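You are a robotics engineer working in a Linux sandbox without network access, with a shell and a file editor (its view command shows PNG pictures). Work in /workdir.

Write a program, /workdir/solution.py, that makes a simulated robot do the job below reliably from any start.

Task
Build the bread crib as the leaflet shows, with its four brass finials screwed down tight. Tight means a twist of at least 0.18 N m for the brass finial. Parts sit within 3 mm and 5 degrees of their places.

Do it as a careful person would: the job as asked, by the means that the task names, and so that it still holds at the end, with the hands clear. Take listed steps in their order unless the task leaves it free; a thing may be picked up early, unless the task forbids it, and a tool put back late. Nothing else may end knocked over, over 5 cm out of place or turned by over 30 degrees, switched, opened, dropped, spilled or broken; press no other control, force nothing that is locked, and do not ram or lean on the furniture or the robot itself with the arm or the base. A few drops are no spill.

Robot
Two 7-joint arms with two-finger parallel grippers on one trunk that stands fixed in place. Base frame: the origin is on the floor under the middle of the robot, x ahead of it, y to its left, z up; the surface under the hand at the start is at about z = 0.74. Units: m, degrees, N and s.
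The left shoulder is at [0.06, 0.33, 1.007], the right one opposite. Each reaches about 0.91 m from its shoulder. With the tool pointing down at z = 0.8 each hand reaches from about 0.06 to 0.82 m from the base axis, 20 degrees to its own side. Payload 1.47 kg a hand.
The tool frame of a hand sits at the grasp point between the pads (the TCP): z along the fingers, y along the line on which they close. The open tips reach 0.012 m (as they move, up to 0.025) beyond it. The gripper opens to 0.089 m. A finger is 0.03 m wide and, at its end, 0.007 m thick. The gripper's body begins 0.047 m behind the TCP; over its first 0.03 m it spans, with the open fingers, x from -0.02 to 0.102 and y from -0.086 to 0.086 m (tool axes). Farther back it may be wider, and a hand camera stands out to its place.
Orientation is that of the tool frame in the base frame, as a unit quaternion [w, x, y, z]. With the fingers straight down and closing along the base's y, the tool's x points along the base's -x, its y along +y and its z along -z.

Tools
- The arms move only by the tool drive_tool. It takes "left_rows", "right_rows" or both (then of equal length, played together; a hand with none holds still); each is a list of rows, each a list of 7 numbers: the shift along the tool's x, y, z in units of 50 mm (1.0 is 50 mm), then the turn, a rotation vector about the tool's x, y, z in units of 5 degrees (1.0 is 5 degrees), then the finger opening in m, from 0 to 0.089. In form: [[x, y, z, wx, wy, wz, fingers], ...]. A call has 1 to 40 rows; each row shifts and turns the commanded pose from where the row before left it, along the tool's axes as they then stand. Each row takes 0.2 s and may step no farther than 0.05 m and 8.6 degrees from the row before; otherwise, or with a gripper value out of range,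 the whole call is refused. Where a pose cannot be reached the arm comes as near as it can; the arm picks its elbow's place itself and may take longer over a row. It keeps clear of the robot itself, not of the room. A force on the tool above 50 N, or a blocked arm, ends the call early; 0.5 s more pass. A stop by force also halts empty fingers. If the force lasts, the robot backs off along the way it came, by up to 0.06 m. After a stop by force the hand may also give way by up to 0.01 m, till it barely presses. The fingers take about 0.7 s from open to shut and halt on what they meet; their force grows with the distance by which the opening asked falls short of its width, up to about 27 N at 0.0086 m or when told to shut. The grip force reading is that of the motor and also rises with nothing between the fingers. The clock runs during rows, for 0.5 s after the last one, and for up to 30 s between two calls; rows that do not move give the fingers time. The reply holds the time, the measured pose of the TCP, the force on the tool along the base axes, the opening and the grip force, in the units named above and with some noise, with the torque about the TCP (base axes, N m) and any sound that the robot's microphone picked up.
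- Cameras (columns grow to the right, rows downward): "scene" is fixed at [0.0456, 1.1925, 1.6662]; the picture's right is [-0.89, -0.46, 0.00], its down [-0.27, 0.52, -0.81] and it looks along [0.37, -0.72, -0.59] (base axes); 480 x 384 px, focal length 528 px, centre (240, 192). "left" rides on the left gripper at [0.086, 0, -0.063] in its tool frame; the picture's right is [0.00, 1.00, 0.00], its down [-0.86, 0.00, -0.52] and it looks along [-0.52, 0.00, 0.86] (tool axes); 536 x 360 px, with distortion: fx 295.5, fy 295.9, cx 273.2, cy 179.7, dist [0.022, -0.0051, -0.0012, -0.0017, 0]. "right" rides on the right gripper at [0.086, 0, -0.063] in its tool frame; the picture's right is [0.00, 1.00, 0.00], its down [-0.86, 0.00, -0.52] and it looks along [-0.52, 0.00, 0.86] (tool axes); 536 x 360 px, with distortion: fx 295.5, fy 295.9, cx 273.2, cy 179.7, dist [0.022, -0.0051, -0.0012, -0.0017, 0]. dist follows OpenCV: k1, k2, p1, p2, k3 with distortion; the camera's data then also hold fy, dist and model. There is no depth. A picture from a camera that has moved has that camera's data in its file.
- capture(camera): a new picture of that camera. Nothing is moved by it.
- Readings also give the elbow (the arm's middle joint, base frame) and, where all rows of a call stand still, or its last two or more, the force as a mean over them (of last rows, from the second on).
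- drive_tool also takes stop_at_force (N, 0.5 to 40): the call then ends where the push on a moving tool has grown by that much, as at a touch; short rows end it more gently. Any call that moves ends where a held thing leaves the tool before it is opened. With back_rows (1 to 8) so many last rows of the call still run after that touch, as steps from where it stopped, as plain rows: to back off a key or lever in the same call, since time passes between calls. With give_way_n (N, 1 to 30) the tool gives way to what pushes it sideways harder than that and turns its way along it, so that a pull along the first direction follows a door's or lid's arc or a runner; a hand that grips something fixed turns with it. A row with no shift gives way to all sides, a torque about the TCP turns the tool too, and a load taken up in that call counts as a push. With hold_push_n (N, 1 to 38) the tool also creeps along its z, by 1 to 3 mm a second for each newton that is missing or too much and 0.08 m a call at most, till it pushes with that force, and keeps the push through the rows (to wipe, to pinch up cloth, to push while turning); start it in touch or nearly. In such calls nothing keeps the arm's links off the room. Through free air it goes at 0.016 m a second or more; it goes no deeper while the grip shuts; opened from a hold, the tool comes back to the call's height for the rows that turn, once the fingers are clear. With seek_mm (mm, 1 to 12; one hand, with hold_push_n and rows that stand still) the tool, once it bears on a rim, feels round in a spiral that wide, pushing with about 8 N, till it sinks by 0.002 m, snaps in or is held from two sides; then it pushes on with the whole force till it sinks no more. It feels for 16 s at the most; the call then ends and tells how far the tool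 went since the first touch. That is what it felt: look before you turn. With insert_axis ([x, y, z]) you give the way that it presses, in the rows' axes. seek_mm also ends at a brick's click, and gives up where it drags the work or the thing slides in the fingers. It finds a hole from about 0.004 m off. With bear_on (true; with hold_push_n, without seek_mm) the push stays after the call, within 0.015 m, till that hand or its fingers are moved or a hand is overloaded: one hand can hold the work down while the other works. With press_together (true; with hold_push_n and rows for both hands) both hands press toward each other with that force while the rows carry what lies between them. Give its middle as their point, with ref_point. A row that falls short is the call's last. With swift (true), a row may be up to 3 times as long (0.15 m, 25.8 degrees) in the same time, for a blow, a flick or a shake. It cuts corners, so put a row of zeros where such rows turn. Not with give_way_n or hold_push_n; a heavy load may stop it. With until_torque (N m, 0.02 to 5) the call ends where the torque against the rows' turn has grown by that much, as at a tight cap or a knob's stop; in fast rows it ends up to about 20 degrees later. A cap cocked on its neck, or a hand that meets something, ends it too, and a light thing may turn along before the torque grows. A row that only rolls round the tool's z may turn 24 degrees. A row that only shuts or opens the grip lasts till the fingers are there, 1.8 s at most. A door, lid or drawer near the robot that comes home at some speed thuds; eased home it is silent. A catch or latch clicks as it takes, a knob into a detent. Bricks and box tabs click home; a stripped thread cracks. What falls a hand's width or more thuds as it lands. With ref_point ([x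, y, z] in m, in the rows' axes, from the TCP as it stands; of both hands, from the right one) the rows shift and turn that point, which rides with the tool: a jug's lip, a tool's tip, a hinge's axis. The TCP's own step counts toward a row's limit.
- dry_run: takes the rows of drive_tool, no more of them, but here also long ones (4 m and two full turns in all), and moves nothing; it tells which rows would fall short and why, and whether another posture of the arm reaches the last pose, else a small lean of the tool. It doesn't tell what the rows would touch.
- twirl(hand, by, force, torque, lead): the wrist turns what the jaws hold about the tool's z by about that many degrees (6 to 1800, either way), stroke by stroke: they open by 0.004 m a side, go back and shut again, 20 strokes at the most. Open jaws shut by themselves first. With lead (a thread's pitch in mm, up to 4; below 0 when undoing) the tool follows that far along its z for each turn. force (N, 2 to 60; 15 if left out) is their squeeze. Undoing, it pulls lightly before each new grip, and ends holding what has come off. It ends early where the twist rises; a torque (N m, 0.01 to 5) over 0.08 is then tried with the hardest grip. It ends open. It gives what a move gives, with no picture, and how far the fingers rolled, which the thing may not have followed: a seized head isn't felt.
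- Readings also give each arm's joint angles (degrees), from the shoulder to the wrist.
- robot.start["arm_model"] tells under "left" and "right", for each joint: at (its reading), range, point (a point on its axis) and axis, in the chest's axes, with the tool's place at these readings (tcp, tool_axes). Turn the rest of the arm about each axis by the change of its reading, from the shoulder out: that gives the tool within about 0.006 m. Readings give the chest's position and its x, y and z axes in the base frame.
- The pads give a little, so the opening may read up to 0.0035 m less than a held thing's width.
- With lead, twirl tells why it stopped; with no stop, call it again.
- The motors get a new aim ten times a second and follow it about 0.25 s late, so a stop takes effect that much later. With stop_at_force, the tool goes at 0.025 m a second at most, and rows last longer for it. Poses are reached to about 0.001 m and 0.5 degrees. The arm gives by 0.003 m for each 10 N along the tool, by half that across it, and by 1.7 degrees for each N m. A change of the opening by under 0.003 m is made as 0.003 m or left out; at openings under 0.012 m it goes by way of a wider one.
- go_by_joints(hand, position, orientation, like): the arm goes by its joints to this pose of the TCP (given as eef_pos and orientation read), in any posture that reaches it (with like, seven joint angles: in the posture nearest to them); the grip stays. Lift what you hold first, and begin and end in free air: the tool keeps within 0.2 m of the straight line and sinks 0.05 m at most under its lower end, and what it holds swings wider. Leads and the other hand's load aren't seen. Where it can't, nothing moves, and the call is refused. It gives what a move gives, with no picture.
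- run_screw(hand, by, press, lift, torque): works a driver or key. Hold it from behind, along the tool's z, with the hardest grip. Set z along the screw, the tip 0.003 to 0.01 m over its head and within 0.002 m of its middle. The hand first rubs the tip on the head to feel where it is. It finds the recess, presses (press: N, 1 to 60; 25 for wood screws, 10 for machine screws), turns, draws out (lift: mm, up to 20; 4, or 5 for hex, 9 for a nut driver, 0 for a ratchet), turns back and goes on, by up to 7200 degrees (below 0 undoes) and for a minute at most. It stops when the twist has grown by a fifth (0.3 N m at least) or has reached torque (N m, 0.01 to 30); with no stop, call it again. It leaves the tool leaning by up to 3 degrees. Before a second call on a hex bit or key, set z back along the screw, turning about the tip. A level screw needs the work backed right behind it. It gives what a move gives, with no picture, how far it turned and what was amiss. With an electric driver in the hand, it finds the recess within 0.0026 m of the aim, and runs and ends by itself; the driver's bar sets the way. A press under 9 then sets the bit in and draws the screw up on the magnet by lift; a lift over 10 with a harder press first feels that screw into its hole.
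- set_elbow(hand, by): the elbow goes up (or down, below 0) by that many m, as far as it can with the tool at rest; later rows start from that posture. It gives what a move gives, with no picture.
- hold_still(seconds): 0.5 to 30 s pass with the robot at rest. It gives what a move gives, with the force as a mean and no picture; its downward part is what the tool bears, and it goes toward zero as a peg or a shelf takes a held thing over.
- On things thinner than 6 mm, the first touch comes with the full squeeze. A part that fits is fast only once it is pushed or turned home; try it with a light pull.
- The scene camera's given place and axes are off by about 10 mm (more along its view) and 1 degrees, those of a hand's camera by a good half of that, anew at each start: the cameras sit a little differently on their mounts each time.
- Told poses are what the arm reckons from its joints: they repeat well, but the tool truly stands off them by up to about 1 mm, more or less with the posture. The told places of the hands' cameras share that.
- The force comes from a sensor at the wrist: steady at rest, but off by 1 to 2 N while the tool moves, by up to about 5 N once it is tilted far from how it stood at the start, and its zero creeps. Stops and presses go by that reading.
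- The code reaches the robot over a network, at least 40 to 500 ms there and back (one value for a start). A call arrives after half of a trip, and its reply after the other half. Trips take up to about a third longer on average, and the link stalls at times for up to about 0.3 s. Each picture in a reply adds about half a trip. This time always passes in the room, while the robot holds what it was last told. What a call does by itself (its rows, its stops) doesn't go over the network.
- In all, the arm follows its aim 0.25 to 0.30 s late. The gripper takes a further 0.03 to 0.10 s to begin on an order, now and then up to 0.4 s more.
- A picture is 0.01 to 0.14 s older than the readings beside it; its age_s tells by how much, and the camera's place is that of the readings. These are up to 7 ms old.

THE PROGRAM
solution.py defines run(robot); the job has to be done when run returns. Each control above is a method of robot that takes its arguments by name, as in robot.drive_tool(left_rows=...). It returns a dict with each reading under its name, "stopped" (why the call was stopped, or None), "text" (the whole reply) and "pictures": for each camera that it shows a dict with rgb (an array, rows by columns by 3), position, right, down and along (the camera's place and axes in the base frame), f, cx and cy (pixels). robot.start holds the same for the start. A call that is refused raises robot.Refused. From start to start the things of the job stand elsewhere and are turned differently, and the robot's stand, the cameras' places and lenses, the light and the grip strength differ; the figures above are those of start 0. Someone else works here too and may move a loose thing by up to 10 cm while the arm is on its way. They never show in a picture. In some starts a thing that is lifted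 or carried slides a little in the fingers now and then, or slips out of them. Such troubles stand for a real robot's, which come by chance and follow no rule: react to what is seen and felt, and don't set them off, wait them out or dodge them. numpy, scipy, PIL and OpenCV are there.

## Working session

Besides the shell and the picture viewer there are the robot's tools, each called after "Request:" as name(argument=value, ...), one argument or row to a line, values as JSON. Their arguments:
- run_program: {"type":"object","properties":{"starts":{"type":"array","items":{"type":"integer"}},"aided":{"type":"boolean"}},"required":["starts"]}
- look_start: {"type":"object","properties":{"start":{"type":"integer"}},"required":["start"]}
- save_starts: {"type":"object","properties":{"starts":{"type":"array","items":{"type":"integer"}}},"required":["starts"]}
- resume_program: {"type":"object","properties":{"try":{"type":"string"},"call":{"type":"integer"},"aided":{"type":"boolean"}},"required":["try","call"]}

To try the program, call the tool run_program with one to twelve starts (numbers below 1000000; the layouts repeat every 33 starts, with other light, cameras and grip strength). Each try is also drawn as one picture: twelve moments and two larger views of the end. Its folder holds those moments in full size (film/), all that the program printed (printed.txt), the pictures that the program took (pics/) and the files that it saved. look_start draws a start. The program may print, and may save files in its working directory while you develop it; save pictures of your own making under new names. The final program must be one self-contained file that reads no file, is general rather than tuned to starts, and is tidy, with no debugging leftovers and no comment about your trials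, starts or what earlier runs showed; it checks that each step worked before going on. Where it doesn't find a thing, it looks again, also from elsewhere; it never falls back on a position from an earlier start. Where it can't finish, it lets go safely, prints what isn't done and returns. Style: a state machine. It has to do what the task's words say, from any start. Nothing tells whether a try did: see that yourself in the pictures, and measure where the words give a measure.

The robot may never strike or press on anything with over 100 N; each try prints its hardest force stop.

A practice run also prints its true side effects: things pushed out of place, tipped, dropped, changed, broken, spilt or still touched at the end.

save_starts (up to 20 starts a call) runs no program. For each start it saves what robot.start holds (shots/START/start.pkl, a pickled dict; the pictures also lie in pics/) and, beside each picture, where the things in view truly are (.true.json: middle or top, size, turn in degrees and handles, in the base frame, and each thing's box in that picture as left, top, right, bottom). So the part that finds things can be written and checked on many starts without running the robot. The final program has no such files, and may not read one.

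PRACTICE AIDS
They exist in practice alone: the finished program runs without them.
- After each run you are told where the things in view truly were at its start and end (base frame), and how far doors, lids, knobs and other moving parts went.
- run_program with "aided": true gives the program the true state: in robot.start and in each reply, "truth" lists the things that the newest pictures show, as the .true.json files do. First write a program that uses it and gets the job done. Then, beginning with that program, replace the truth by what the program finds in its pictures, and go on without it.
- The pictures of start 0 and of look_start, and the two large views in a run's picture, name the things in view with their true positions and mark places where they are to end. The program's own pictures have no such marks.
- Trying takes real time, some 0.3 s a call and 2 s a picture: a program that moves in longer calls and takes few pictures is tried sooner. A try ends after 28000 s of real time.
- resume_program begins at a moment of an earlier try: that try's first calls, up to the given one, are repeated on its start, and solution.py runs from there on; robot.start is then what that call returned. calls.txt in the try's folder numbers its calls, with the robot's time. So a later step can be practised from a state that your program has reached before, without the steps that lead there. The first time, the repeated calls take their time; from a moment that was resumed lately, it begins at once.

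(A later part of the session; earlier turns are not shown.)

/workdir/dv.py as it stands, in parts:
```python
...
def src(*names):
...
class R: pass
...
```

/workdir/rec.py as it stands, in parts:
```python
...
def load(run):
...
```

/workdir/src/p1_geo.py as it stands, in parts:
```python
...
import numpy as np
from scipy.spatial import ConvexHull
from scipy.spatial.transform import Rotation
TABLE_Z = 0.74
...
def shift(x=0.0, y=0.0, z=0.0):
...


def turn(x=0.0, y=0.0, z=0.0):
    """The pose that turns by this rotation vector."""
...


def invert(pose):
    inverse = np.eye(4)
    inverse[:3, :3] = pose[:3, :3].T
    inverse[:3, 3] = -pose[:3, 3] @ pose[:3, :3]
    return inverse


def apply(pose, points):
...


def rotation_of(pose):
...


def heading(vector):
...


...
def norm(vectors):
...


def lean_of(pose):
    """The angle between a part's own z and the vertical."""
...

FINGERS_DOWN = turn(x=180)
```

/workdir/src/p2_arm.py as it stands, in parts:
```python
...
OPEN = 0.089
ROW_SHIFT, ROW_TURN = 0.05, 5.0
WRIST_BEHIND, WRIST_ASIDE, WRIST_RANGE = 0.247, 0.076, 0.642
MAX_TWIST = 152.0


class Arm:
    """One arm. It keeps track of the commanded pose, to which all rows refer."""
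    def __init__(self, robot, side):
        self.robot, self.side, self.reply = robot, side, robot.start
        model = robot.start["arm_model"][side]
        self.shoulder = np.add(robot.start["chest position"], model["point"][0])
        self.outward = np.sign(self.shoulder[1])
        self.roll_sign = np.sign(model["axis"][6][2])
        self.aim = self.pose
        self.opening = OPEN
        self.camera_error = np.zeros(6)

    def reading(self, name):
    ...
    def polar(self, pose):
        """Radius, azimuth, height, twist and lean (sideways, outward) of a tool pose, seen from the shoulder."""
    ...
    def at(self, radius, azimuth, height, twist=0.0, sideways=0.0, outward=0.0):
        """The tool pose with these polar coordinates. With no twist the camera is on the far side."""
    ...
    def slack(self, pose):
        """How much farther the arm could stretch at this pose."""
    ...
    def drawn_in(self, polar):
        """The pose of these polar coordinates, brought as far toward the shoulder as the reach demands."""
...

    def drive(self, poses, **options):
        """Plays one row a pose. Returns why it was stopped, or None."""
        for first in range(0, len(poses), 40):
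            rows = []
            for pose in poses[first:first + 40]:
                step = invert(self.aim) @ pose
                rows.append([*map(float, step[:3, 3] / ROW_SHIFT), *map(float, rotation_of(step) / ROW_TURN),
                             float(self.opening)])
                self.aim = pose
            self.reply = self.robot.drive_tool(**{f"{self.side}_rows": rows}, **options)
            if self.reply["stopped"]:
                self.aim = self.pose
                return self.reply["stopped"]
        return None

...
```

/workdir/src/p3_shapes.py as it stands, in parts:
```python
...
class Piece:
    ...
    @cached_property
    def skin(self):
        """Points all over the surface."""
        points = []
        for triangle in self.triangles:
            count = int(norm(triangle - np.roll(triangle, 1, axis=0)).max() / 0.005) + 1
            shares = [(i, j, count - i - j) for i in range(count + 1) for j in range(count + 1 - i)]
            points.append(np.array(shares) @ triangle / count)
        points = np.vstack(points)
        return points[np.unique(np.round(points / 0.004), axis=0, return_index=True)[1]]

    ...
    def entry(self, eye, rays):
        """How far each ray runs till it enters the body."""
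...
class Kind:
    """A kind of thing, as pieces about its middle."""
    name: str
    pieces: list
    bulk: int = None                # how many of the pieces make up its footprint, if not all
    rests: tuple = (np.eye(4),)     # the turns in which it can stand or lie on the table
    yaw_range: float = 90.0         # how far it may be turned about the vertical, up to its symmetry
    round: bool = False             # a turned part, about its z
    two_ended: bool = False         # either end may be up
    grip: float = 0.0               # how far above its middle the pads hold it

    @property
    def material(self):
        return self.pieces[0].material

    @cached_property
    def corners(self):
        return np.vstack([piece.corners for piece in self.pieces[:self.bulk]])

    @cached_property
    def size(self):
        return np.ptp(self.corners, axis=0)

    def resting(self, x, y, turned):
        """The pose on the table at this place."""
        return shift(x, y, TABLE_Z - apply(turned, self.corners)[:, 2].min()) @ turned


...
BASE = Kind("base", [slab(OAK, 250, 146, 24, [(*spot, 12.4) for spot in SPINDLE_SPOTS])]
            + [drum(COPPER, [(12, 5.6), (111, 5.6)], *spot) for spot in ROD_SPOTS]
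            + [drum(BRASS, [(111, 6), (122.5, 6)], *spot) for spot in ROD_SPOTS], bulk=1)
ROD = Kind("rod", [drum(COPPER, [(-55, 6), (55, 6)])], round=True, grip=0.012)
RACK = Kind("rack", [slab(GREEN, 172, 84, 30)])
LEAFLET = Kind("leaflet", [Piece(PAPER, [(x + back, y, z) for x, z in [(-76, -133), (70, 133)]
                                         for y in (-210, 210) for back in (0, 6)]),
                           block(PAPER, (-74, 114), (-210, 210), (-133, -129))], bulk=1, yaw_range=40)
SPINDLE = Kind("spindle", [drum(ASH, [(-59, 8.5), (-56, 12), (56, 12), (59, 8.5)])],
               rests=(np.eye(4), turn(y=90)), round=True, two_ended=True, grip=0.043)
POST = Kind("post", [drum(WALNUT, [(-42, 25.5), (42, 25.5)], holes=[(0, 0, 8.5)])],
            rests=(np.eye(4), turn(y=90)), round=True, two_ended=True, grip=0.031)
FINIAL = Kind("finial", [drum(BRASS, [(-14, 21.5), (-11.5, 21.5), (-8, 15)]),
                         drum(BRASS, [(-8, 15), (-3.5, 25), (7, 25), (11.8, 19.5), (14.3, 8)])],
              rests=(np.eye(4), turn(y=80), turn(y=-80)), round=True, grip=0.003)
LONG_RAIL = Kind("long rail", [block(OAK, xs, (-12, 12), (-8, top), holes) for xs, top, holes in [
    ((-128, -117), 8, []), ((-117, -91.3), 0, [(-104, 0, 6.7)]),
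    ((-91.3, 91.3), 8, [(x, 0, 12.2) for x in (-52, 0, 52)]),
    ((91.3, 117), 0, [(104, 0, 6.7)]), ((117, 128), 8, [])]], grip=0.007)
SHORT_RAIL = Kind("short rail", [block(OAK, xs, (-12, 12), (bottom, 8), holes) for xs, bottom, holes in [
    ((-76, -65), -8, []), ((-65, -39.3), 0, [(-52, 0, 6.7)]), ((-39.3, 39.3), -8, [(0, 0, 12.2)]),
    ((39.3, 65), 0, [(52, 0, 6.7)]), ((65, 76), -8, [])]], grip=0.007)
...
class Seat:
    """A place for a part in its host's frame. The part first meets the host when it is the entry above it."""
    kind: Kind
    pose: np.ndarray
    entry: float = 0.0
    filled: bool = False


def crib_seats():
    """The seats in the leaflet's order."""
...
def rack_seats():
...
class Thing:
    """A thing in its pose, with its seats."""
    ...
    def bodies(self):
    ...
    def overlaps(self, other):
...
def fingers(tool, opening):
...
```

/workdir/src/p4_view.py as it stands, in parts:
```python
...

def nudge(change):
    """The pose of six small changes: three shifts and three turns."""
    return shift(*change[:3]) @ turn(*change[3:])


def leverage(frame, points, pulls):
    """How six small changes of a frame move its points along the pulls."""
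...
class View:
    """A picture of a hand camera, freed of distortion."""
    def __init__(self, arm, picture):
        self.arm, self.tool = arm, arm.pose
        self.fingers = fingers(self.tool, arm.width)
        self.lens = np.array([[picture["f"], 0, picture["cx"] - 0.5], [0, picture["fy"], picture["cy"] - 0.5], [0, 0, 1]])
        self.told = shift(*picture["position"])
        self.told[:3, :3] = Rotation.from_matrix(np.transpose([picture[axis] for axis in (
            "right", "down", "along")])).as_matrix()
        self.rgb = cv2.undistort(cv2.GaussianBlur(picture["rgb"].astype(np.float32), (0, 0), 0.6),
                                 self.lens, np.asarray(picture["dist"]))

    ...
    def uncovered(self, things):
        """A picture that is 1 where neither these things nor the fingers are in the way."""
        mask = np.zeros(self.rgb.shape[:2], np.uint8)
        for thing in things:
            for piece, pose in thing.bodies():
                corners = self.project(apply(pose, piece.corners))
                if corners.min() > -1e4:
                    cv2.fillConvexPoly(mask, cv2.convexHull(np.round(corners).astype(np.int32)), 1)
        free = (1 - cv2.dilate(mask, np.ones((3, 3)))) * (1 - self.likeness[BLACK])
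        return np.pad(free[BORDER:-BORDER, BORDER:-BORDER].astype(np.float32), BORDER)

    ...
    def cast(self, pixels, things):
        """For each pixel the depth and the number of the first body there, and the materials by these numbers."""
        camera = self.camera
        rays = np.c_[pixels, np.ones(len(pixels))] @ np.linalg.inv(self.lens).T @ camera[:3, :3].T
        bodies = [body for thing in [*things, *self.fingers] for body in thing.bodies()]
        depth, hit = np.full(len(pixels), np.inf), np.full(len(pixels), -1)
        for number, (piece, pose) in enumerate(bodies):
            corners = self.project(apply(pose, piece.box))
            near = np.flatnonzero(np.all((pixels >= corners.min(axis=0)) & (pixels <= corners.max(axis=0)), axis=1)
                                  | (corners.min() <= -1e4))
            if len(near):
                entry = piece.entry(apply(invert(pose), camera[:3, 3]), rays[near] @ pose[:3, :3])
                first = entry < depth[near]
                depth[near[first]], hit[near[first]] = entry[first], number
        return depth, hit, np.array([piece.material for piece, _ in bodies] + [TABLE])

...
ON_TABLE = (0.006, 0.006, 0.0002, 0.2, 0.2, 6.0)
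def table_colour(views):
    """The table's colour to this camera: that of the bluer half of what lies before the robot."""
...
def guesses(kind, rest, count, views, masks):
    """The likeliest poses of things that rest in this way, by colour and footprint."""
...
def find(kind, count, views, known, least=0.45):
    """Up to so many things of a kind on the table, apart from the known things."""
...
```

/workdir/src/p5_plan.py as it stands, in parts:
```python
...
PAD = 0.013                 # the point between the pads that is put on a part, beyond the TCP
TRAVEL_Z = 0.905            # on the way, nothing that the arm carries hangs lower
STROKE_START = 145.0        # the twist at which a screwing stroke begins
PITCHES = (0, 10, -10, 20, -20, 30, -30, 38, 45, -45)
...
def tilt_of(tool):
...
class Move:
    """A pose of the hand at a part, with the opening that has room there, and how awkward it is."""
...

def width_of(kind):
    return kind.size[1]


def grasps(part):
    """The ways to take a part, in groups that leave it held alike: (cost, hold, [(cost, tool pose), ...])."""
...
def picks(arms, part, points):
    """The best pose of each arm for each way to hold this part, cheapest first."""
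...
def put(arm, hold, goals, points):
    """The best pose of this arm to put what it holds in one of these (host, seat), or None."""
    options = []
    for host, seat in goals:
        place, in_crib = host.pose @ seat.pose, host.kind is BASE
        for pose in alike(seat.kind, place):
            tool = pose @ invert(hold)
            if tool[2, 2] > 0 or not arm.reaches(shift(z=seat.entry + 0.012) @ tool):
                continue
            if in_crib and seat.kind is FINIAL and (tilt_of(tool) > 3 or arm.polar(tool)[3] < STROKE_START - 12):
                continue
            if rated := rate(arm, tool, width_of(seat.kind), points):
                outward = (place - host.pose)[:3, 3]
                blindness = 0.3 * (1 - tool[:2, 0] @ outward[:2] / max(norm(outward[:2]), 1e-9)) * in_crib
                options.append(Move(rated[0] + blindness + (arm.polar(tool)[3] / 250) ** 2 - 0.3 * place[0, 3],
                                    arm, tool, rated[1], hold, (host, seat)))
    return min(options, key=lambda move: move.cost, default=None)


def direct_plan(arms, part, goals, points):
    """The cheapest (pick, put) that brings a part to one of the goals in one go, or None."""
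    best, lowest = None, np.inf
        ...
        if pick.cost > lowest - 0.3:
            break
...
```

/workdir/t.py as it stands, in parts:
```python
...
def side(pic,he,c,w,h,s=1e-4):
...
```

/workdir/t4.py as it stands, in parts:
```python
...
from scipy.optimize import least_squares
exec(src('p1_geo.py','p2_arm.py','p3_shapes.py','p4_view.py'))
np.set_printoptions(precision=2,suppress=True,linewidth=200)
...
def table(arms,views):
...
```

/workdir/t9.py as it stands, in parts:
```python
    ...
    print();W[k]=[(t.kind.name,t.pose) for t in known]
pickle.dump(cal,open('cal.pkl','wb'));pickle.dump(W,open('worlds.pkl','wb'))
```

```bash
cd /workdir && python - <<'E'
import re
s=open('src/p2_arm.py').read()
a=s.index('    def drive(self');
new='''    def raised(self, polar):
        """These polar coordinates, so high that the hand and its part clear all that stands on the table."""
        corners = np.vstack([HAND_CORNERS, *([self.part.corners()] if self.part else [])])
        lack = TRAVEL_Z - apply(self.at(*polar), corners)[:, 2].min()
        return polar + max(lack, 0) * np.eye(6)[2]

    def drive(self, poses, **options):
        """Goes through the poses, with one row each where that is enough. Returns whether a touch ended it."""
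        rows = [[*row, float(self.opening)] for start, end in zip([self.aim, *poses], poses)
                for row in rows_for(invert(start) @ end)]
        for first in range(0, len(rows), 40):
            self.reply = self.robot.drive_tool(**{f"{self.side}_rows": rows[first:first + 40]}, **options)
            if stopped := self.reply["stopped"]:
                self.aim = self.pose
                if "asked" not in stopped:
                    raise Setback(stopped)
                return True
        self.aim = poses[-1]
        return False

    def travel(self, target):
        """Rises, goes over everything on arcs about the shoulder, and comes to rest at or above the target."""
        here = self.polar(self.aim)
        here[3] += 360 * round((self.roll_sign * self.reading("joint angles")[6] - here[3]) / 360)
        start, end = self.raised(here), self.raised(self.polar(target))
        corners = [start, end]
        if abs(end[1] - start[1]) > 4 or abs(end[3] - start[3]) > 15:
            corners[1:1] = [np.r_[min(corner[0], SWING_RADIUS), corner[1:]] for corner in corners]
        path = [*steps_between(here, start), start]
        for one, two in zip(corners, corners[1:]):
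            path += map(self.raised, steps_between(one, two))
        self.drive([self.drawn_in(polar) for polar in path + [end, end]])
        error = invert(self.aim) @ self.pose
        share = 1.0 if norm(error[:3, 3]) > 0.0015 or norm(rotation_of(error)) > 0.8 else 0.25
        self.aim = self.aim @ nudge(share * np.r_[error[:3, 3], rotation_of(error)])
        if norm(error[:3, 3]) > 0.01 or norm(rotation_of(error)) > 5:
            raise Setback(f"the {self.side} arm fell short of a pose")

    def height_over(self, target):
        return self.pose[2, 3] - target[2, 3]

    def lower(self, target, *stages):
        """Comes down on the target in stages of (height over it, step). Returns whether a touch ended it."""
        def above(height):
            return self.drawn_in(self.polar(shift(z=height) @ target))

        heights = [self.aim[2, 3] - target[2, 3]]
        for height, step in stages:
            heights += [*np.linspace(heights[-1], height, int(np.ceil(abs(heights[-1] - height) / step)) + 1)[1:]]
        touched = self.drive([above(height) for height in heights + heights[-1:]], stop_at_force=TOUCH)
        if touched:
            self.aim = above(self.height_over(target))
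        return touched

    def set_fingers(self, opening):
        self.opening = opening
        self.drive([self.aim])

    def holds(self, kind):
        return abs(self.width - kind.width) < 0.0035

    def look(self):
        return View(self, self.robot.capture(camera=self.side)["pictures"][self.side])
'''
s=s[:a]+new
s=s.replace('''ROW_SHIFT, ROW_TURN = 0.05, 5.0
WRIST_BEHIND, WRIST_ASIDE, WRIST_RANGE = 0.247, 0.076, 0.642
MAX_TWIST = 152.0
''','''TOUCH = 6.0                 # the force that ends a careful move
TRAVEL_Z = 0.91             # on the way, nothing that an arm carries hangs lower
SWING_RADIUS = 0.66         # an arm swings no farther out, which keeps it off the leaflet
MAX_TWIST = 152.0
WRIST_BEHIND, WRIST_ASIDE, WRIST_RANGE = 0.247, 0.076, 0.642
HAND_CORNERS = np.array([(x, side * y, z) for side in (-1, 1) for x, y, z in [
    (-0.013, 0.025, 0.025), (0.013, 0.025, 0.025), (0.118, 0.024, -0.05), (-0.06, 0.064, -0.078)]])


class Setback(Exception):
    """A step has not worked out."""


def rows_for(step):
    """Equal rows of drive_tool, without the opening, that make up this step."""
    way, spin = step[:3, 3], rotation_of(step)
    only_rolls = norm(way) < 1e-7 and norm(spin[:2]) < 1e-5
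    count = int(np.ceil(max(norm(way) / 0.045, norm(spin) / (23.9 if only_rolls else 8.4), 1e-3)))
    way = np.linalg.solve(sum(turn(*spin * k / count)[:3, :3] for k in range(count)), way)
    return count * [np.r_[way / 0.05, spin / count / 5].round(5).tolist()]


def steps_between(start, end):
    """Polar coordinates from the start, which is left out, to the end, about a row apart."""
    change = end - start
    way = norm([change[0], np.radians(change[1]) * max(start[0], end[0]), change[2]])
    angle = abs(change[1] + change[3]) + norm(change[4:]) + 0.3 * abs(change[1])
    return np.linspace(start, end, int(max(way / 0.035, angle / 7.5) + 1.95))[1:]
''')
s=s.replace('''        self.camera_error = np.zeros(6)
''','''        self.part = None            # what the fingers hold, with its pose in the tool's frame
        self.camera_error = np.zeros(6)
        self.table_colour = None
''')
open('src/p2_arm.py','w').write(s)

s=open('src/p1_geo.py').read()
s=s.replace('''def invert(pose):''','''def nudge(change):
    """The pose of six small changes: three shifts and three turns."""
    return shift(*change[:3]) @ turn(*change[3:])


def invert(pose):''')
open('src/p1_geo.py','w').write(s)

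s=open('src/p4_view.py').read()
s=s.replace('''def nudge(change):
    """The pose of six small changes: three shifts and three turns."""
    return shift(*change[:3]) @ turn(*change[3:])


''','')
s=s.replace('''        self.fingers = fingers(self.tool, arm.width)
''','''        self.fingers = fingers(self.tool, arm.width)
        self.held = [Thing(arm.part.kind, self.tool @ arm.part.pose)] if arm.part else []
''')
s=s.replace('''        for thing in things:
            for piece, pose in thing.bodies():
                corners''','''        for thing in things + self.held:
            for piece, pose in thing.bodies():
                corners''')
s=s.replace("for thing in [*things, *self.fingers] for body","for thing in dict.fromkeys(things + self.held + self.fingers) for body")
open('src/p4_view.py','w').write(s)

s=open('src/p3_shapes.py').read()
s=s.replace('''    def resting(self, x, y, turned):''','''    @property
    def width(self):
        return self.size[1]

    def resting(self, x, y, turned):''')
s=s.replace('''    filled: bool = False
''','''    filled: bool = False
    tight: bool = False
    cost: float = 0.0               # of bringing the part on from here, if it is only put by
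''')
s=s.replace('''    def skin(self):
        return np.vstack([apply(pose, piece.skin) for piece, pose in self.bodies()])
''','''    def corners(self):
        return apply(self.pose, self.kind.corners)

    def skin(self):
        return np.vstack([apply(pose, piece.skin) for piece, pose in self.bodies()])
''')
open('src/p3_shapes.py','w').write(s)

s=open('src/p5_plan.py').read()
s=s.replace('''TRAVEL_Z = 0.905            # on the way, nothing that the arm carries hangs lower
''','')
s=s.replace('''def width_of(kind):
    return kind.size[1]


''','')
s=re.sub(r'width_of\(([a-z.]+)\)',r'\1.width',s)
s=s.replace("options.append(Move(rated[0] + blindness + (arm.polar(tool)[3] / 250) ** 2 - 0.3 * place[0, 3],\n                                    arm, tool, rated[1], hold, (host, seat)))",
"cost = seat.cost + rated[0] + blindness + (arm.polar(tool)[3] / 250) ** 2 - 0.3 * place[0, 3]\n                options.append(Move(cost, arm, tool, rated[1], hold, (host, seat)))")
s=s[:s.index('def direct_plan')]+'''def plan(arms, parts, goals, things):
    """The cheapest (cost, part, pick, put) that brings one of the parts to one of the goals in one go."""
    skins = {thing: thing.skin() for thing in things + parts}
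    choices = [(pick, part) for part in parts
               for pick in picks(arms, part, np.vstack([skins[thing] for thing in things + [part]]))]
    best, puts = (np.inf, None, None, None), {}
    for pick, part in sorted(choices, key=lambda choice: choice[0].cost):
        if pick.cost + min((seat.cost for _, seat in goals), default=np.inf) > best[0] - 0.3:
            break
        way = pick.arm, *pick.hold[2].round(1), *pick.hold[:3, 3].round(2)
        if way not in puts:
            puts[way] = put(pick.arm, pick.hold, goals, np.vstack([skins[thing] for thing in things if thing is not part]))
        if puts[way] and pick.cost + puts[way].cost < best[0]:
            best = pick.cost + puts[way].cost, part, pick, puts[way]
    return best


def free_places(kind, things):
    """Poses for a part at a few roomy spots of the table, those between the arms first."""
    taken = KDTree(np.vstack([thing.skin()[:, :2] for thing in things]))
    spots = np.array(list(itertools.product(np.arange(0.32, 0.68, 0.02), np.arange(-0.44, 0.45, 0.02))))
    places = []
    for yaw in (0,) if kind.round else (0, 45, 90, 135):
        footprint = apply(turn(z=yaw), Thing(kind, np.eye(4)).skin())[::5, :2]
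        room = taken.query(spots[:, None] + footprint)[0].min(axis=1)
        merit = np.minimum(room, 0.08) - 0.1 * norm(spots - (0.48, 0))
        merit[room < 0.025] = -np.inf
        for _ in range(5 if kind.round else 3):
            if merit.max() > -np.inf:
                spot = spots[merit.argmax()]
                places.append(kind.resting(*spot, turn(z=yaw)))
                merit[norm(spots - spot) < 0.15] = -np.inf
    return places
'''
open('src/p5_plan.py','w').write(s)
s=open('src/p1_geo.py').read()
s=s.replace("import ConvexHull","import ConvexHull, KDTree")
open('src/p1_geo.py','w').write(s)
E
cat > src/p6_job.py <<'E'
# ---------------------------------------------------------------- the job

STATIONS = [(0.42, 20), (0.66, 14), (0.72, -8), (0.74, -30), (0.52, -38), (0.42, -10)]   # radius, azimuth outward
BASE_VIEWS = [(-140, 0), (-70, 12), (0, 35), (70, 12), (140, 0)]                         # twist, lean outward
IN_HAND = (0.004, 0.0007, 0.003, 0.5, 3.0, 0.4)
CRIB_PLAY = (0.004, 0.004, 0.0001, 0.02, 0.02, 2.0)
SEEN = 0.4                  # the share of its outline that a thing shows where it is
HOVER = 0.010               # how far over its entry a part is held for a last look
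TWIST = 0.21                # N m that a finial must take
MAX_SETBACKS = 14


class Job:
    """The state machine. Each state is a method that returns the next state, or raises a Setback."""

    def __init__(self, robot):
        self.robot = robot
        self.arms = [Arm(robot, side) for side in ("left", "right")]
        self.arm = self.arms[1]                 # the arm at work; the other one is parked
        self.table = Thing(None, np.eye(4))
        self.seats = crib_seats()
        self.crib = None
        self.fixtures = {}                      # the leaflet and the rack, by kind
        self.loose = []
        self.part = self.move = self.seat = None
        self.setbacks = 0

    def run(self):
        state = self.survey
        while state:
            try:
                state = state()
            except (Setback, self.robot.Refused) as setback:
                print(f"{state.__name__}: {setback}")
                self.setbacks += 1
                state = (self.recover if self.setbacks <= MAX_SETBACKS
                         else self.give_up if self.setbacks <= MAX_SETBACKS + 2 else None)
        self.report()

    # ------------------------------------------------------------ helpers

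    def things(self, but=None):
        return [thing for thing in [self.crib, *self.fixtures.values(), *self.loose] if thing is not but]

    def points(self):
        return np.vstack([thing.skin() for thing in self.things()])

    def open_seats(self, kind):
        return [(self.crib, seat) for seat in self.seats if seat.kind is kind and not seat.filled]

    def spare_seats(self, kind):
        """Places to put a part by, each with the cost of bringing it on from there."""
        if kind is SPINDLE and RACK in self.fixtures:
            rack = self.fixtures[RACK]
            spare = [(rack, seat) for seat in rack_seats()
                     if not any(Thing(kind, rack.pose @ seat.pose).overlaps(part) for part in self.loose)]
        else:
            spare = [(self.table, Seat(kind, pose)) for pose in free_places(kind, self.things())]
        for host, seat in spare:
            seat.cost = 1.5 + plan(self.arms, [Thing(kind, host.pose @ seat.pose)], self.open_seats(kind), self.things())[0]
        return [(host, seat) for host, seat in spare if seat.cost < np.inf]

    def park(self):
        self.arm.travel(self.arm.at(0.36, 50 * self.arm.outward, 1.08))

    def take_turn(self, arm):
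        if arm is not self.arm:
            self.park()
            self.arm = arm
        return arm

    def look_at_crib(self, arm, twist, outward):
        tool = arm.at(*arm.polar(self.crib.pose)[:2], 0.98, twist, outward=outward)
        eye, ray = apply(tool, (0.086, 0, -0.063)), tool[:3, :3] @ (-0.4, 0, 0.916)
        seen = eye + ray * (TABLE_Z + 0.05 - eye[2]) / ray[2]
        self.take_turn(arm).travel(shift(*(self.crib.pose[:3, 3] - seen)[:2]) @ tool)
        return arm.look()

    def refit(self, thing, views, **options):
        """Corrects the pose of a thing from fresh views, and makes sure that it is still there."""
        play = CRIB_PLAY if thing is self.crib else ON_TABLE
        if fit(thing, views, self.things(but=thing), play, **options) < SEEN:
            raise Setback(f"the {thing.kind.name} is not where it was")

    def measure_hold(self, view):
        """Finds how the part sits in the fingers."""
        arm, part = self.arm, view.held[0]
        if not arm.holds(part.kind):
            raise Setback(f"the {part.kind.name} is not in the fingers")
        share = fit(part, [view], self.things(), IN_HAND, frame=view.tool @ shift(z=PAD), reaches=(16, 8, 4, 3))
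        arm.part.pose = invert(view.tool) @ part.pose

    # ------------------------------------------------------------ finding things

    def survey(self):
        """Looks over the whole table with both hands, after each setback from other places."""
        aside = (0, 6, -6)[self.setbacks % 3]
        views = []
        for arm in sorted(self.arms, key=lambda arm: arm is self.arm):
            for radius, azimuth in STATIONS:
                self.take_turn(arm).travel(arm.at(radius, azimuth * arm.outward + aside, 1.1, 2 * aside, outward=31))
                views.append(arm.look())
            if not self.crib:
                arm.table_colour = table_colour(views[-len(STATIONS):])
        self.find_crib(views)
        self.find_the_rest(views)
        return self.choose

    def find_crib(self, views):
        if self.crib and fit(self.crib, views, [], CRIB_PLAY) > 0.6:
            return
        poses = guesses(BASE, np.eye(4), 1, views, [view.uncovered([]) for view in views])
        if not poses:
            raise Setback("the base is not in sight")
        if self.crib and poses[0][:2, 0] @ self.crib.pose[:2, 0] < 0:
            poses[0] = poses[0] @ turn(z=180)
        before, self.crib = self.crib, Thing(BASE, poses[0], self.seats)
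        views = views + [self.look_at_crib(arm, *way) for arm in sorted(self.arms, key=lambda arm: arm is not self.arm)
                         for way in BASE_VIEWS]
        if fit(self.crib, views, [], (0.01, 0.01, 0.0002, 0.5, 0.5, 3), reaches=(24, 24, 16, 16, 10, 10, 6, 6, 3, 3, 3),
               camera_play=(0.005, 0.005, 0.01, 0.7, 0.7, 0.7)) < 0.6:
            self.crib = before
            raise Setback("the base does not fit its pictures")

    def find_the_rest(self, views):
        self.loose = []
        for kind in (LEAFLET, RACK):
            for thing in find(kind, 1, views, self.things(but=self.fixtures.get(kind)), least=0.2):
                self.fixtures[kind] = thing
        if RACK in self.fixtures and self.open_seats(SPINDLE):
            self.loose = [Thing(SPINDLE, self.fixtures[RACK].pose @ seat.pose) for seat in rack_seats()]
            self.loose = [spindle for spindle in self.loose
                          if fit(spindle, views, self.things(but=spindle), ON_TABLE, reaches=(4, 3)) > SEEN]
        for kind in (LONG_RAIL, SHORT_RAIL, POST, FINIAL, SPINDLE):
            known = [part for part in self.loose + [arm.part for arm in self.arms] if part and part.kind is kind]
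            if (missing := len(self.open_seats(kind)) - len(known)) > 0:
                self.loose += find(kind, missing, views, self.things())

    # ------------------------------------------------------------ choosing

    def choose(self):
        """Settles on the next step, in the leaflet's order."""
        for arm in self.arms:
            if arm.part:
                self.take_turn(arm)
                return self.carry
        for self.seat in self.seats:
            if self.seat.kind is FINIAL and self.seat.filled and not self.seat.tight:
                return self.regrip
        kind = next((seat.kind for seat in self.seats if not seat.filled), None)
        if not kind:
            return self.inspect
        if self.rod_out_of_reach():
            return self.pull
        parts, goals = [part for part in self.loose if part.kind is kind], self.open_seats(kind)
        if not parts:
            raise Setback(f"no {kind.name} is in sight")
        cost, self.part, self.move, _ = plan(self.arms, parts, goals, self.things())
        if cost > 5.5:
            cost, self.part, self.move, _ = plan(self.arms, parts, goals + self.spare_seats(kind), self.things())
        if not self.part:
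            raise Setback(f"there is no way to bring a {kind.name} to its place")
        return self.approach

    def screwing_pose(self, arm, seat):
        """The pose of the hand on a finial in this seat, at the beginning of a stroke."""
        tool = self.crib.pose @ seat.pose @ shift(z=FINIAL.grip + PAD) @ FINGERS_DOWN
        return tool @ turn(z=arm.polar(tool)[3] - STROKE_START)

    def rod_out_of_reach(self):
        """(lack, arm, seat) for the bare rod that lies farthest beyond the reach of an upright hand, or None."""
        lacks = [min(((0.003 - arm.slack(shift(z=0.03) @ self.screwing_pose(arm, seat)), arm, seat) for arm in self.arms),
                     key=lambda entry: entry[0]) for seat in self.seats if seat.kind is FINIAL]
        worst = max(lacks, key=lambda entry: entry[0])
        return worst if worst[0] > 0 and len(self.open_seats(POST)) == 4 else None

    def pull(self):
        """Draws the base nearer by a rod, so that its finial can be screwed on."""
        lack, arm, seat = self.rod_out_of_reach()
        rod = Thing(ROD, self.crib.pose @ seat.pose @ shift(z=-0.058))
        move = next(iter(picks([arm], rod, self.points())), None)
        if not move:
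            raise Setback("the base is out of reach")
        grip = invert(self.crib.pose) @ move.tool
        self.take_turn(arm).opening = move.opening
        arm.travel(move.tool)
        self.refit(self.crib, [arm.look()])
        if arm.lower(self.crib.pose @ grip, (0, 0.005)):
            raise Setback("something is in the way at the rod")
        arm.set_fingers(0)
        way = (arm.shoulder - rod.pose[:3, 3]) * (1, 1, 0)
        way *= min(lack + 0.004, 0.015) / norm(way)
        arm.drive([shift(*way * share) @ arm.aim for share in np.linspace(0.1, 1, 10)], stop_at_force=20)
        arm.set_fingers(move.opening)
        self.crib.pose = shift(*way / 2) @ self.crib.pose
        views = [self.look_at_crib(arm, twist, 20) for twist in (-30, 30)]
        if fit(self.crib, views, self.things(but=self.crib), (0.01, 0.01, 0.0002, 0.3, 0.3, 6),
               reaches=(24, 16, 10, 6, 3, 3)) < SEEN:
            raise Setback("the base is not where it was drawn")
        return self.choose

    # ------------------------------------------------------------ bringing a part

    def approach(self):
        """Goes over the part, makes sure of its place, and comes down round it."""
        arm, part, move = self.take_turn(self.move.arm), self.part, self.move
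        grip = invert(part.pose) @ move.tool
        arm.opening = move.opening
        arm.travel(move.tool)
        self.refit(part, [arm.look()])
        if arm.lower(part.pose @ grip, (0.008, 0.005), (0, 0.002)) and arm.height_over(part.pose @ grip) > 0.003:
            raise Setback(f"something is in the way at the {part.kind.name}")
        return self.grasp

    def grasp(self):
        self.arm.set_fingers(0)
        if not self.arm.holds(self.part.kind):
            raise Setback(f"the fingers did not close on the {self.part.kind.name}")
        self.loose.remove(self.part)
        self.arm.part = Thing(self.part.kind, self.move.hold)
        return self.carry

    def carry(self):
        """Takes the part over the seat that suits the way it is held."""
        arm, kind = self.arm, self.arm.part.kind
        self.move = put(arm, arm.part.pose, self.open_seats(kind), self.points())
        if not self.move or self.move.cost > 3.5:
            self.move = put(arm, arm.part.pose, self.open_seats(kind) + self.spare_seats(kind), self.points())
        if not self.move:
            raise Setback(f"there is no place for the {kind.name} as it is held")
        arm.travel(self.move.tool)
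        return self.align

    def align(self):
        """Measures the part and its host, first from high up, then just over the seat."""
        arm, (host, seat) = self.arm, self.move.goal
        place = invert(host.pose) @ self.move.tool @ self.move.hold
        views = []
        for last in (False, True):
            views.append(arm.look())
            self.measure_hold(views[-1])
            if host is not self.table:
                self.refit(host, views)
            self.move.tool = host.pose @ place @ invert(arm.part.pose)
            if not last and arm.lower(self.move.tool, (seat.entry + HOVER, 0.005)):
                raise Setback(f"something is in the way of the {seat.kind.name}")
        return self.insert

    def insert(self):
        """Lowers the part till it bears, and checks that this is at its seat."""
        arm, tool, (host, seat) = self.arm, self.move.tool, self.move.goal
        stages = [(seat.entry - 0.006, 0.0015), (0.008, 0.005)] if seat.entry > 0.03 else []
        touched = arm.lower(tool, *stages, (-0.006, 0.0015))
        height = arm.height_over(tool)
        if host is self.crib and seat.kind is FINIAL:
            self.seat = seat
            return self.screw
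        if height > 0.003:
            arm.drive([shift(z=seat.entry + HOVER - height) @ arm.aim] * 2)
            self.setbacks += 1
            if self.setbacks > MAX_SETBACKS:
                raise Setback(f"the {seat.kind.name} does not go in")
            return self.align
        return self.release

    def release(self):
        """Lets go, rises, and checks that the part has stayed."""
        arm, (host, seat) = self.arm, self.move.goal
        arm.part = None
        arm.set_fingers(self.move.opening)
        part = Thing(seat.kind, host.pose @ seat.pose)
        others = self.things()
        arm.travel(arm.aim)
        share = fit(part, [arm.look()], others, ON_TABLE, reaches=(6, 4, 3))
        if host is self.crib:
            seat.filled = True
        else:
            self.loose.append(part)
        return self.choose

    # ------------------------------------------------------------ screwing

    def regrip(self):
        """Comes down again on a finial that is on its rod but not yet tight."""
        arm = self.take_turn(max(self.arms, key=lambda arm: arm.slack(self.screwing_pose(arm, self.seat))))
        arm.opening = FINIAL.width + 0.012
        arm.travel(self.screwing_pose(arm, self.seat))
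        self.refit(self.crib, [arm.look()])
        if arm.lower(self.screwing_pose(arm, self.seat), (0.002, 0.003)):
            raise Setback("something is in the way at the finial")
        return self.screw

    def screw(self):
        """Runs the finial down in strokes about its rod, till the twist rises."""
        arm, seat = self.arm, self.seat
        arm.part, seat.filled = None, True
        axis = self.crib.pose @ seat.pose
        for stroke in range(14):
            if arm.opening:
                arm.set_fingers(0)
            if not arm.holds(FINIAL):
                seat.filled = False
                raise Setback("the finial is not on its rod")
            start = invert(axis) @ arm.aim
            seated = arm.drive([axis @ turn(z=-angle) @ start for angle in np.linspace(0, 2 * STROKE_START - 4, 13)[1:]],
                               until_torque=0.08)
            arm.set_fingers(FINIAL.width + 0.009)
            turned = STROKE_START - arm.polar(arm.aim)[3]
            arm.drive([arm.aim @ turn(z=-turned * share) for share in (0.25, 0.5, 0.75, 1)])
            height = max(arm.aim[2, 3] - turned / 360 * 0.001 - self.screwing_pose(arm, seat)[2, 3], 0)
            arm.drive([shift(z=height) @ self.screwing_pose(arm, seat)])
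            if seated:
                return self.tighten
        raise Setback("the finial does not run down")

    def tighten(self):
        """Wrings the finial till the pads slip on it, and checks that it takes the twist."""
        arm = self.arm
        arm.set_fingers(0)
        arm.drive([arm.aim @ turn(z=95)])
        arm.reply = self.robot.twirl(hand=arm.side, by=120, force=60, torque=TWIST)
        arm.aim, arm.opening = arm.pose, arm.width
        if "torque asked" not in (arm.reply["stopped"] or ""):
            raise Setback("the finial does not take the twist")
        self.seat.tight = True
        return self.choose

    # ------------------------------------------------------------ ending

    def inspect(self):
        return self.finish

    def finish(self):
        self.park()

    def recover(self):
        """Lets go of whatever is not a part held well, and looks afresh."""
        arm = self.arm
        if arm.part and not arm.holds(arm.part.kind):
            arm.part = None
        if not arm.part:
            arm.set_fingers(min(arm.width + 0.012, OPEN))
        return self.survey

    def give_up(self):
        return self.finish

    def report(self):
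        undone = [seat.kind.name + (" is not tight" if seat.filled else " is missing") for seat in self.seats
                  if not seat.filled or seat.kind is FINIAL and not seat.tight]
        print("Not done: a " + ", a ".join(undone) + "." if undone else "The crib is built and its finials are tight.")


def run(robot):
    Job(robot).run()
E
cat > src/dev.py <<'E'
# ---- development only: records every call, logs states and fits
import pickle as _pickle, time as _time, traceback as _tb, os as _os
np.set_printoptions(precision=1, suppress=True, linewidth=200)
def _pack(r):
    r = dict(r)
    if r.get("pictures"):
        r["pictures"] = {k: {**p, "rgb": cv2.imencode(".png", p["rgb"])[1]} for k, p in r["pictures"].items()}
    return r
class _S: log = None; n = 0; t = 0; job = None; hook = None
def _log(*a):
    print(f"[{_S.n} {_S.t:.0f}]", *a, file=_S.log, flush=True)
class _Recorder:
    def __init__(self, robot):
        self.robot, self.start, self.Refused = robot, robot.start, robot.Refused
        self.file = open("record.pkl", "wb") if not hasattr(robot, "replay") else None; self.put("start", {}, robot.start)
    def put(self, name, args, reply):
        if self.file: _pickle.dump((name, args, _pack(reply)), self.file); self.file.flush()
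    def __getattr__(self, name):
        def call(**args):
            _S.n += 1
            try: reply = getattr(self.robot, name)(**args)
            except self.Refused as e:
                self.put(name, args, {"refused": str(e)}); raise
            _S.t = reply.get("t", _S.t)
            extra = [l for l in reply["text"].split("\n") if "sound" in l or "heard" in l]
            if extra or name == "twirl": _log("   ", name, reply["stopped"], extra)
            self.put(name, args, reply); return reply
        return call
_fit = fit
def fit(thing, views, *a, **k):
    before = thing.pose.copy(); share = _fit(thing, views, *a, **k)
    if len(views) < 8 or thing.kind is BASE or (thing.kind is SPINDLE and k.get("reaches") == (4, 3)):
        f = k.get("frame"); f = shift(*before[:3, 3]) if f is None else f
        d = invert(f) @ thing.pose @ invert(before) @ f
        _log("    fit", "held" if "frame" in k else "", thing.kind.name, f"{share:.2f}", d[:3, 3] * 1000, rotation_of(d))
    if _S.hook: _S.hook(thing, views, a, k, share, before)
    return share
_lower = Arm.lower
def _l(self, target, *st):
    r = _lower(self, target, *st); e = self.pose @ invert(self.aim)
    _log("    lower", r, f"h {self.height_over(target)*1000:.1f} e", (self.pose - self.aim)[:3, 3] * 1000, rotation_of(e), "F", self.reading("force"), "J", [round(self.reading("joint angles")[i]) for i in (2, 6)])
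    return r
Arm.lower = _l
def _wrap(name):
    f = getattr(Job, name)
    def g(self):
        _S.job = self; a = self.arm; c = _time.process_time()
        _log(name, a.side, f"w {a.width:.4f}")
        try: nxt = f(self)
        except Exception as e:
            _log("!!", name, repr(e)); raise
        if name in ("choose", "carry") and self.move and nxt.__name__ in ("approach", "align"):
            m = self.move; _log("    ->", m.arm.side, self.part.kind.name, f"cost {m.cost:.1f} open {m.opening:.3f}", (m.tool[:3, 3] * 1000).round(), m.arm.polar(m.tool)[3:], m.goal and ("crib" if m.goal[0] is self.crib else "SPARE"), f"cpu {_time.process_time()-c:.0f}")
        if name == "survey":
            _log("    ", [(t.kind.name, *(t.pose[:2, 3] * 1000).round().astype(int).tolist(), round(lean_of(t.pose))) for t in self.things()])
        return nxt
    g.__name__ = name; setattr(Job, name, g)
for _n in _STATES: _wrap(_n)
if _NOSCREW:
    def screw(self):
        self.arm.part, self.seat.filled, self.seat.tight = None, True, True
        self.arm.set_fingers(0.036); return self.choose
    Job.screw = screw
_run = run
def run(robot):
    _S.log = _S.log or open("log.txt", "w")
    t = _time.time()
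    try: _run(_Recorder(robot))
    finally: print("real", round(_time.time() - t), "cpu", round(_time.process_time()), "sim", _S.t)
E
cat > build.py <<'E'
import sys,re
parts=[open(f'/workdir/src/{n}').read().strip('\n') for n in ('p1_geo.py','p2_arm.py','p3_shapes.py','p4_view.py','p5_plan.py','p6_job.py')]
s='\n\n\n'.join(parts)+'\n'
if 'final' not in sys.argv:
    job=parts[-1]
    states=sorted(set(re.findall(r'(?:return|state =|else) \(?self\.(\w+)\b(?![\.\(\[])',job))&set(re.findall(r'def (\w+)\(self\):',job)))
    s+=f'\n\n_STATES={states}\n_NOSCREW={"noscrew" in sys.argv}\n'+open('/workdir/src/dev.py').read()
    for a in sys.argv[1:]:
        if a.endswith('.py'): s+='\n'+open(a).read()
    print(states)
open('/workdir/solution.py','w').write(s);compile(s,'s','exec')
E
cat > t11.py <<'E'
from dv import *
import pickle,time
exec(src('p1_geo.py','p2_arm.py','p3_shapes.py','p4_view.py','p5_plan.py','p6_job.py'))
np.set_printoptions(precision=3,suppress=True,linewidth=200)
W=pickle.load(open('worlds.pkl','rb'))
K={k.name:k for k in (BASE,RACK,LEAFLET,POST,FINIAL,LONG_RAIL,SHORT_RAIL,SPINDLE)}
for k in map(int,sys.argv[1:]):
    r=R();r.start=pickle.load(open(f'shots/{k}/start.pkl','rb'));J=Job(r)
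    T=[Thing(K[n],p) for n,p in W[k]];J.crib=T[0];J.crib.seats=J.seats;J.fixtures={LEAFLET:T[1],RACK:T[2]}
    J.loose=T[3:]+[Thing(SPINDLE,T[2].pose@s.pose) for s in rack_seats()]
    print(k,'base',J.crib.pose[:2,3],round(heading(J.crib.pose[:3,0])),end=' ');t0=time.process_time();last=None
    while True:
        try: st=J.choose().__name__
        except Setback as e: print('STUCK',e,[t.pose[:2,3] for t in J.loose]);break
        if st=='inspect': break
        if st=='pull':
            lack,arm,seat=J.rod_out_of_reach();w=(arm.shoulder-(J.crib.pose@seat.pose)[:3,3])*(1,1,0);J.crib.pose=shift(*w/norm(w)*(lack+.004))@J.crib.pose;print('pull',round(lack,3),end=' ');continue
        kind=J.part.kind
        if kind is not last: print(f'[{time.process_time()-t0:.0f}s]\n  ',kind.name,end=' ');last=kind
        a=J.move;J.loose.remove(J.part)
        b=put(a.arm,a.hold,J.open_seats(kind),J.points())
        if not b or b.cost>3.5: b=put(a.arm,a.hold,J.open_seats(kind)+J.spare_seats(kind),J.points())
        host,seat=b.goal
        if host is J.crib: seat.filled=seat.tight=True
        else: J.loose.append(Thing(kind,host.pose@seat.pose))
        print(f'{a.arm.side[0]}{a.cost:.1f}+{b.cost:.1f}/{tilt_of(a.tool):.0f}/{tilt_of(b.tool):.0f}'+('' if host is J.crib else '>'+str(seat.pose[:2,3])),end=' ')
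    print(f'[{time.process_time()-t0:.0f}s]')
E
python build.py; (python t11.py 0 1 2 3 4 5 > a.txt 2>&1 & python t11.py 6 7 8 9 10 11 > b.txt 2>&1; wait); cat a.txt b.txt
```

```text
['align', 'approach', 'carry', 'choose', 'finish', 'give_up', 'grasp', 'insert', 'inspect', 'pull', 'recover', 'regrip', 'release', 'screw', 'survey', 'tighten']
0 base [0.443 0.164] 1 [3s]
   spindle l0.5+-0.1/0/0 l0.5+-0.1/0/0 l0.5+0.0/0/0 l0.5+0.0/0/0 l0.5+0.1/0/0 l0.5+0.1/0/0 l0.5+0.2/0/0 l0.5+0.3/0/0 [15s]
   post l0.5+0.4/0/0 l0.5+0.4/0/0 r0.5+0.5/0/0 r0.5+0.7/0/0 [18s]
   long rail l0.6+0.4/0/0 l1.9+0.4/6/0 [19s]
   short rail r0.5+0.4/0/0 l3.1+0.5/12/0 [22s]
   finial r0.5+1.1/0/0 l0.5+1.2/0/0 l0.5+1.3/0/0 r0.5+1.6/0/0 [25s]
1 base [0.487 0.008] -80 [3s]
   spindle l0.5+-0.1/0/0 l0.5+-0.0/0/0 l0.5+-0.0/0/0 l0.5+0.0/0/0 l0.5+0.0/0/0 l0.5+0.1/0/0 l0.5+0.1/0/0 l0.5+0.3/0/0 [14s]
   post l0.5+0.3/0/0 r0.5+0.4/0/0 r0.5+0.5/0/0 r1.5+1.3/10/10 [17s]
   long rail l0.6+0.4/0/0 l9.1+1.1/24/10 [32s]
   short rail r0.5+0.4/0/0 r1.7+0.4/6/0 [34s]
   finial l0.5+1.1/0/0 r0.5+1.3/0/0 r2.4+3.9/10/10>[0.66 0.  ] r0.5+1.3/0/0 l3.5+5.4/30/30>[0.66 0.  ] r0.5+1.6/0/0 [54s]
2 base [0.511 0.149] 86 [3s]
   spindle l0.5+-0.2/0/0 l0.5+-0.1/0/0 l0.5+-0.1/0/0 l0.5+0.0/0/0 l0.5+0.0/0/0 l0.5+0.0/0/0 l0.5+0.1/0/0 l0.5+0.2/0/0 [15s]
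   post l0.5+0.4/0/0 l0.5+0.4/0/0 r0.5+0.7/0/0 l1.5+1.2/10/10 [19s]
   long rail l0.6+0.4/0/0 l0.9+0.5/0/0 [21s]
   short rail l0.6+0.4/0/0 r3.0+0.4/12/0 [22s]
   finial l0.5+1.1/0/0 r0.5+1.2/0/0 r0.5+1.5/0/0 r0.5+3.0/0/0>[ 0.64 -0.06] l0.5+1.2/0/0 [32s]
3 base [0.517 0.076] 14 [3s]
   spindle l0.5+-0.2/0/0 l0.5+-0.1/0/0 l0.5+-0.0/0/0 l0.5+0.0/0/0 l0.5+0.0/0/0 l0.5+0.1/0/0 l0.5+0.1/0/0 l0.5+0.3/0/0 [17s]
   post l0.5+0.3/0/0 l0.5+0.4/0/0 r0.5+0.5/0/0 l0.7+0.5/0/0 [21s]
   long rail l0.6+0.4/0/0 l1.8+0.4/6/0 [22s]
   short rail r0.6+0.4/0/0 r1.6+1.0/10/10 [24s]
   finial r0.5+1.1/0/0 r0.5+1.2/0/0 r0.5+1.6/0/0 r0.6+3.2/0/0>[ 0.5 -0.1] l0.5+1.3/0/0 [34s]
4 base [0.488 0.045] 13 [3s]
   spindle l0.5+-0.1/0/0 l0.5+-0.1/0/0 l0.5+-0.0/0/0 l0.5+0.0/0/0 l0.5+0.0/0/0 l0.5+0.1/0/0 l0.5+0.1/0/0 l0.5+0.3/0/0 [18s]
   post l0.5+0.3/0/0 r0.5+0.6/0/0 l0.6+0.4/0/0 r0.5+0.8/0/0 [22s]
   long rail l0.6+0.4/0/0 l0.6+0.4/0/0 [24s]
   short rail r0.8+0.4/0/0 r1.8+0.4/6/0 [26s]
   finial r0.5+1.1/0/0 r0.5+1.2/0/0 l0.5+1.2/0/0 r2.5+4.6/20/20>[ 0.52 -0.12] l0.5+1.4/0/0 [35s]
5 base [0.467 0.088] 69 [3s]
   spindle l0.5+-0.1/0/0 l0.5+-0.1/0/0 l0.5+-0.1/0/0 l0.5+0.0/0/0 l0.5+0.0/0/0 l0.5+0.0/0/0 l0.5+0.1/0/0 l0.5+0.2/0/0 [16s]
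   post l0.5+0.4/0/0 r0.5+0.4/0/0 r0.5+0.8/0/0 r1.5+1.2/10/10 [19s]
   long rail l0.6+0.5/0/0 l0.6+0.5/0/0 [21s]
   short rail r0.5+0.4/0/0 l1.5+1.0/10/10 [23s]
   finial l0.5+1.1/0/0 r0.5+1.2/0/0 l0.5+1.3/0/0 r0.5+1.4/0/0 [25s]
6 base [0.595 0.   ] -90 [3s]
   spindle l0.5+-0.2/0/0 l0.5+-0.2/0/0 l0.5+-0.1/0/0 l0.5+-0.1/0/0 l0.5+-0.0/0/0 l0.5+0.0/0/0 l0.5+0.1/0/0 l0.5+0.2/0/0 [16s]
   post r0.5+0.4/0/0 l0.5+0.4/0/0 r0.5+0.4/0/0 r1.5+1.2/10/10 [20s]
   long rail l2.0+0.4/0/0 l9.7+2.7/30/30 [40s]
   short rail r3.0+0.3/12/0 r5.7+3.6/20/20>[0.4  0.16] r0.5+0.3/0/0 [69s]
   finial r0.5+1.2/0/0 r0.5+1.3/0/0 r2.0+3.7/10/10>[0.42 0.  ] l0.5+1.2/0/0 r2.9+4.7/20/20>[ 0.56 -0.22] r0.5+1.5/0/0 [91s]
7 base [0.582 0.129] -91 [3s]
   spindle l0.5+-0.2/0/0 l0.5+-0.1/0/0 l0.5+-0.1/0/0 l0.5+-0.0/0/0 l0.5+-0.0/0/0 l0.5+0.0/0/0 l0.5+0.1/0/0 l0.5+0.2/0/0 [16s]
   post l0.5+0.3/0/0 l0.5+0.4/0/0 r0.5+0.6/0/0 l1.5+1.2/10/10 [20s]
   long rail l0.7+0.4/0/0 l1.8+0.4/6/0 [21s]
   short rail r0.6+0.3/0/0 r4.6+3.6/23/20>[ 0.48 -0.1 ] l0.5+0.3/0/0 [48s]
   finial l0.5+1.1/0/0 r0.5+1.2/0/0 r0.5+1.5/0/0 r3.5+5.0/30/30>[ 0.58 -0.12] l0.5+1.2/0/0 [56s]
8 base [0.5   0.222] 17 [3s]
   spindle l0.5+-0.1/0/1 l0.5+-0.1/0/1 l0.5+0.0/0/1 l0.5+0.0/0/1 l0.5+0.1/0/1 l0.5+0.1/0/1 l0.5+0.2/0/1 l0.5+0.3/0/1 [15s]
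   post l0.5+0.4/0/1 r0.5+0.6/0/1 r0.5+0.7/0/1 l2.8+1.7/20/20 [19s]
   long rail l0.6+0.4/0/1 l0.8+0.4/0/1 [21s]
   short rail l0.5+0.4/0/1 l3.1+0.5/12/1 [23s]
   finial r0.5+1.2/0/1 r0.5+1.2/0/1 r0.5+3.2/0/0>[ 0.62 -0.06] l0.5+1.4/0/1 r1.9+4.1/10/10>[ 0.62 -0.06] l0.5+1.6/0/1 [39s]
9 base [0.546 0.068] -18 [3s]
   spindle l0.5+-0.2/0/0 l0.5+-0.1/0/0 l0.5+-0.0/0/0 l0.5+0.0/0/0 l0.5+0.0/0/0 l0.5+0.2/0/0 l0.5+0.2/0/0 l0.5+0.2/0/0 [15s]
   post r0.5+0.4/0/0 r0.5+0.4/0/0 r0.5+0.6/0/0 r3.9+2.5/30/30 [21s]
   long rail l1.0+0.3/0/0 l9.1+1.0/24/10 [38s]
   short rail r4.3+0.3/6/0 r4.9+1.7/23/20 [51s]
   finial r0.5+1.1/0/0 r0.5+1.2/0/0 r0.5+1.6/0/0 r0.7+3.2/0/0>[ 0.46 -0.08] l0.5+1.4/0/0 [62s]
10 base [0.531 0.13 ] 2 [3s]
   spindle l0.5+-0.2/0/0 l0.5+-0.1/0/0 l0.5+-0.0/0/0 l0.5+-0.0/0/0 l0.5+0.0/0/0 l0.5+0.1/0/0 l0.5+0.2/0/0 l0.5+0.3/0/0 [14s]
   post l0.5+0.3/0/0 r0.5+0.5/0/0 r0.5+0.7/0/0 l1.5+1.1/10/10 [17s]
   long rail l1.8+0.4/6/0 l3.4+0.4/12/0 [19s]
   short rail r0.5+0.4/0/0 r5.0+3.6/45/45 [43s]
   finial r0.5+1.1/0/0 r0.5+1.1/0/0 r0.5+3.1/0/0>[ 0.62 -0.1 ] l0.5+1.3/0/0 r1.5+4.0/10/10>[ 0.64 -0.04] l0.5+1.5/0/0 [62s]
11 base [0.691 0.01 ] -90 pull 0.029 [2s]
   spindle l0.5+-0.1/0/0 l0.5+-0.0/0/0 l0.5+0.1/0/0 l0.5+0.1/0/0 l1.5+0.5/10/10 l1.5+0.7/10/10 l1.5+0.8/10/10 l2.5+1.3/20/20 [11s]
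   post r0.5+0.6/0/0 l1.5+0.6/0/0 r2.5+1.8/20/20 r4.6+2.6/30/30 [17s]
   long rail l0.5+0.4/0/0 l6.4+1.0/16/10 [34s]
   short rail r0.5+0.3/0/0 r3.7+1.2/16/10 [37s]
   finial l0.5+1.0/0/0 l0.5+1.1/0/0 r0.5+1.3/0/0 l1.7+4.1/10/10>[ 0.42 -0.14] r0.5+1.5/0/0 [49s]
```

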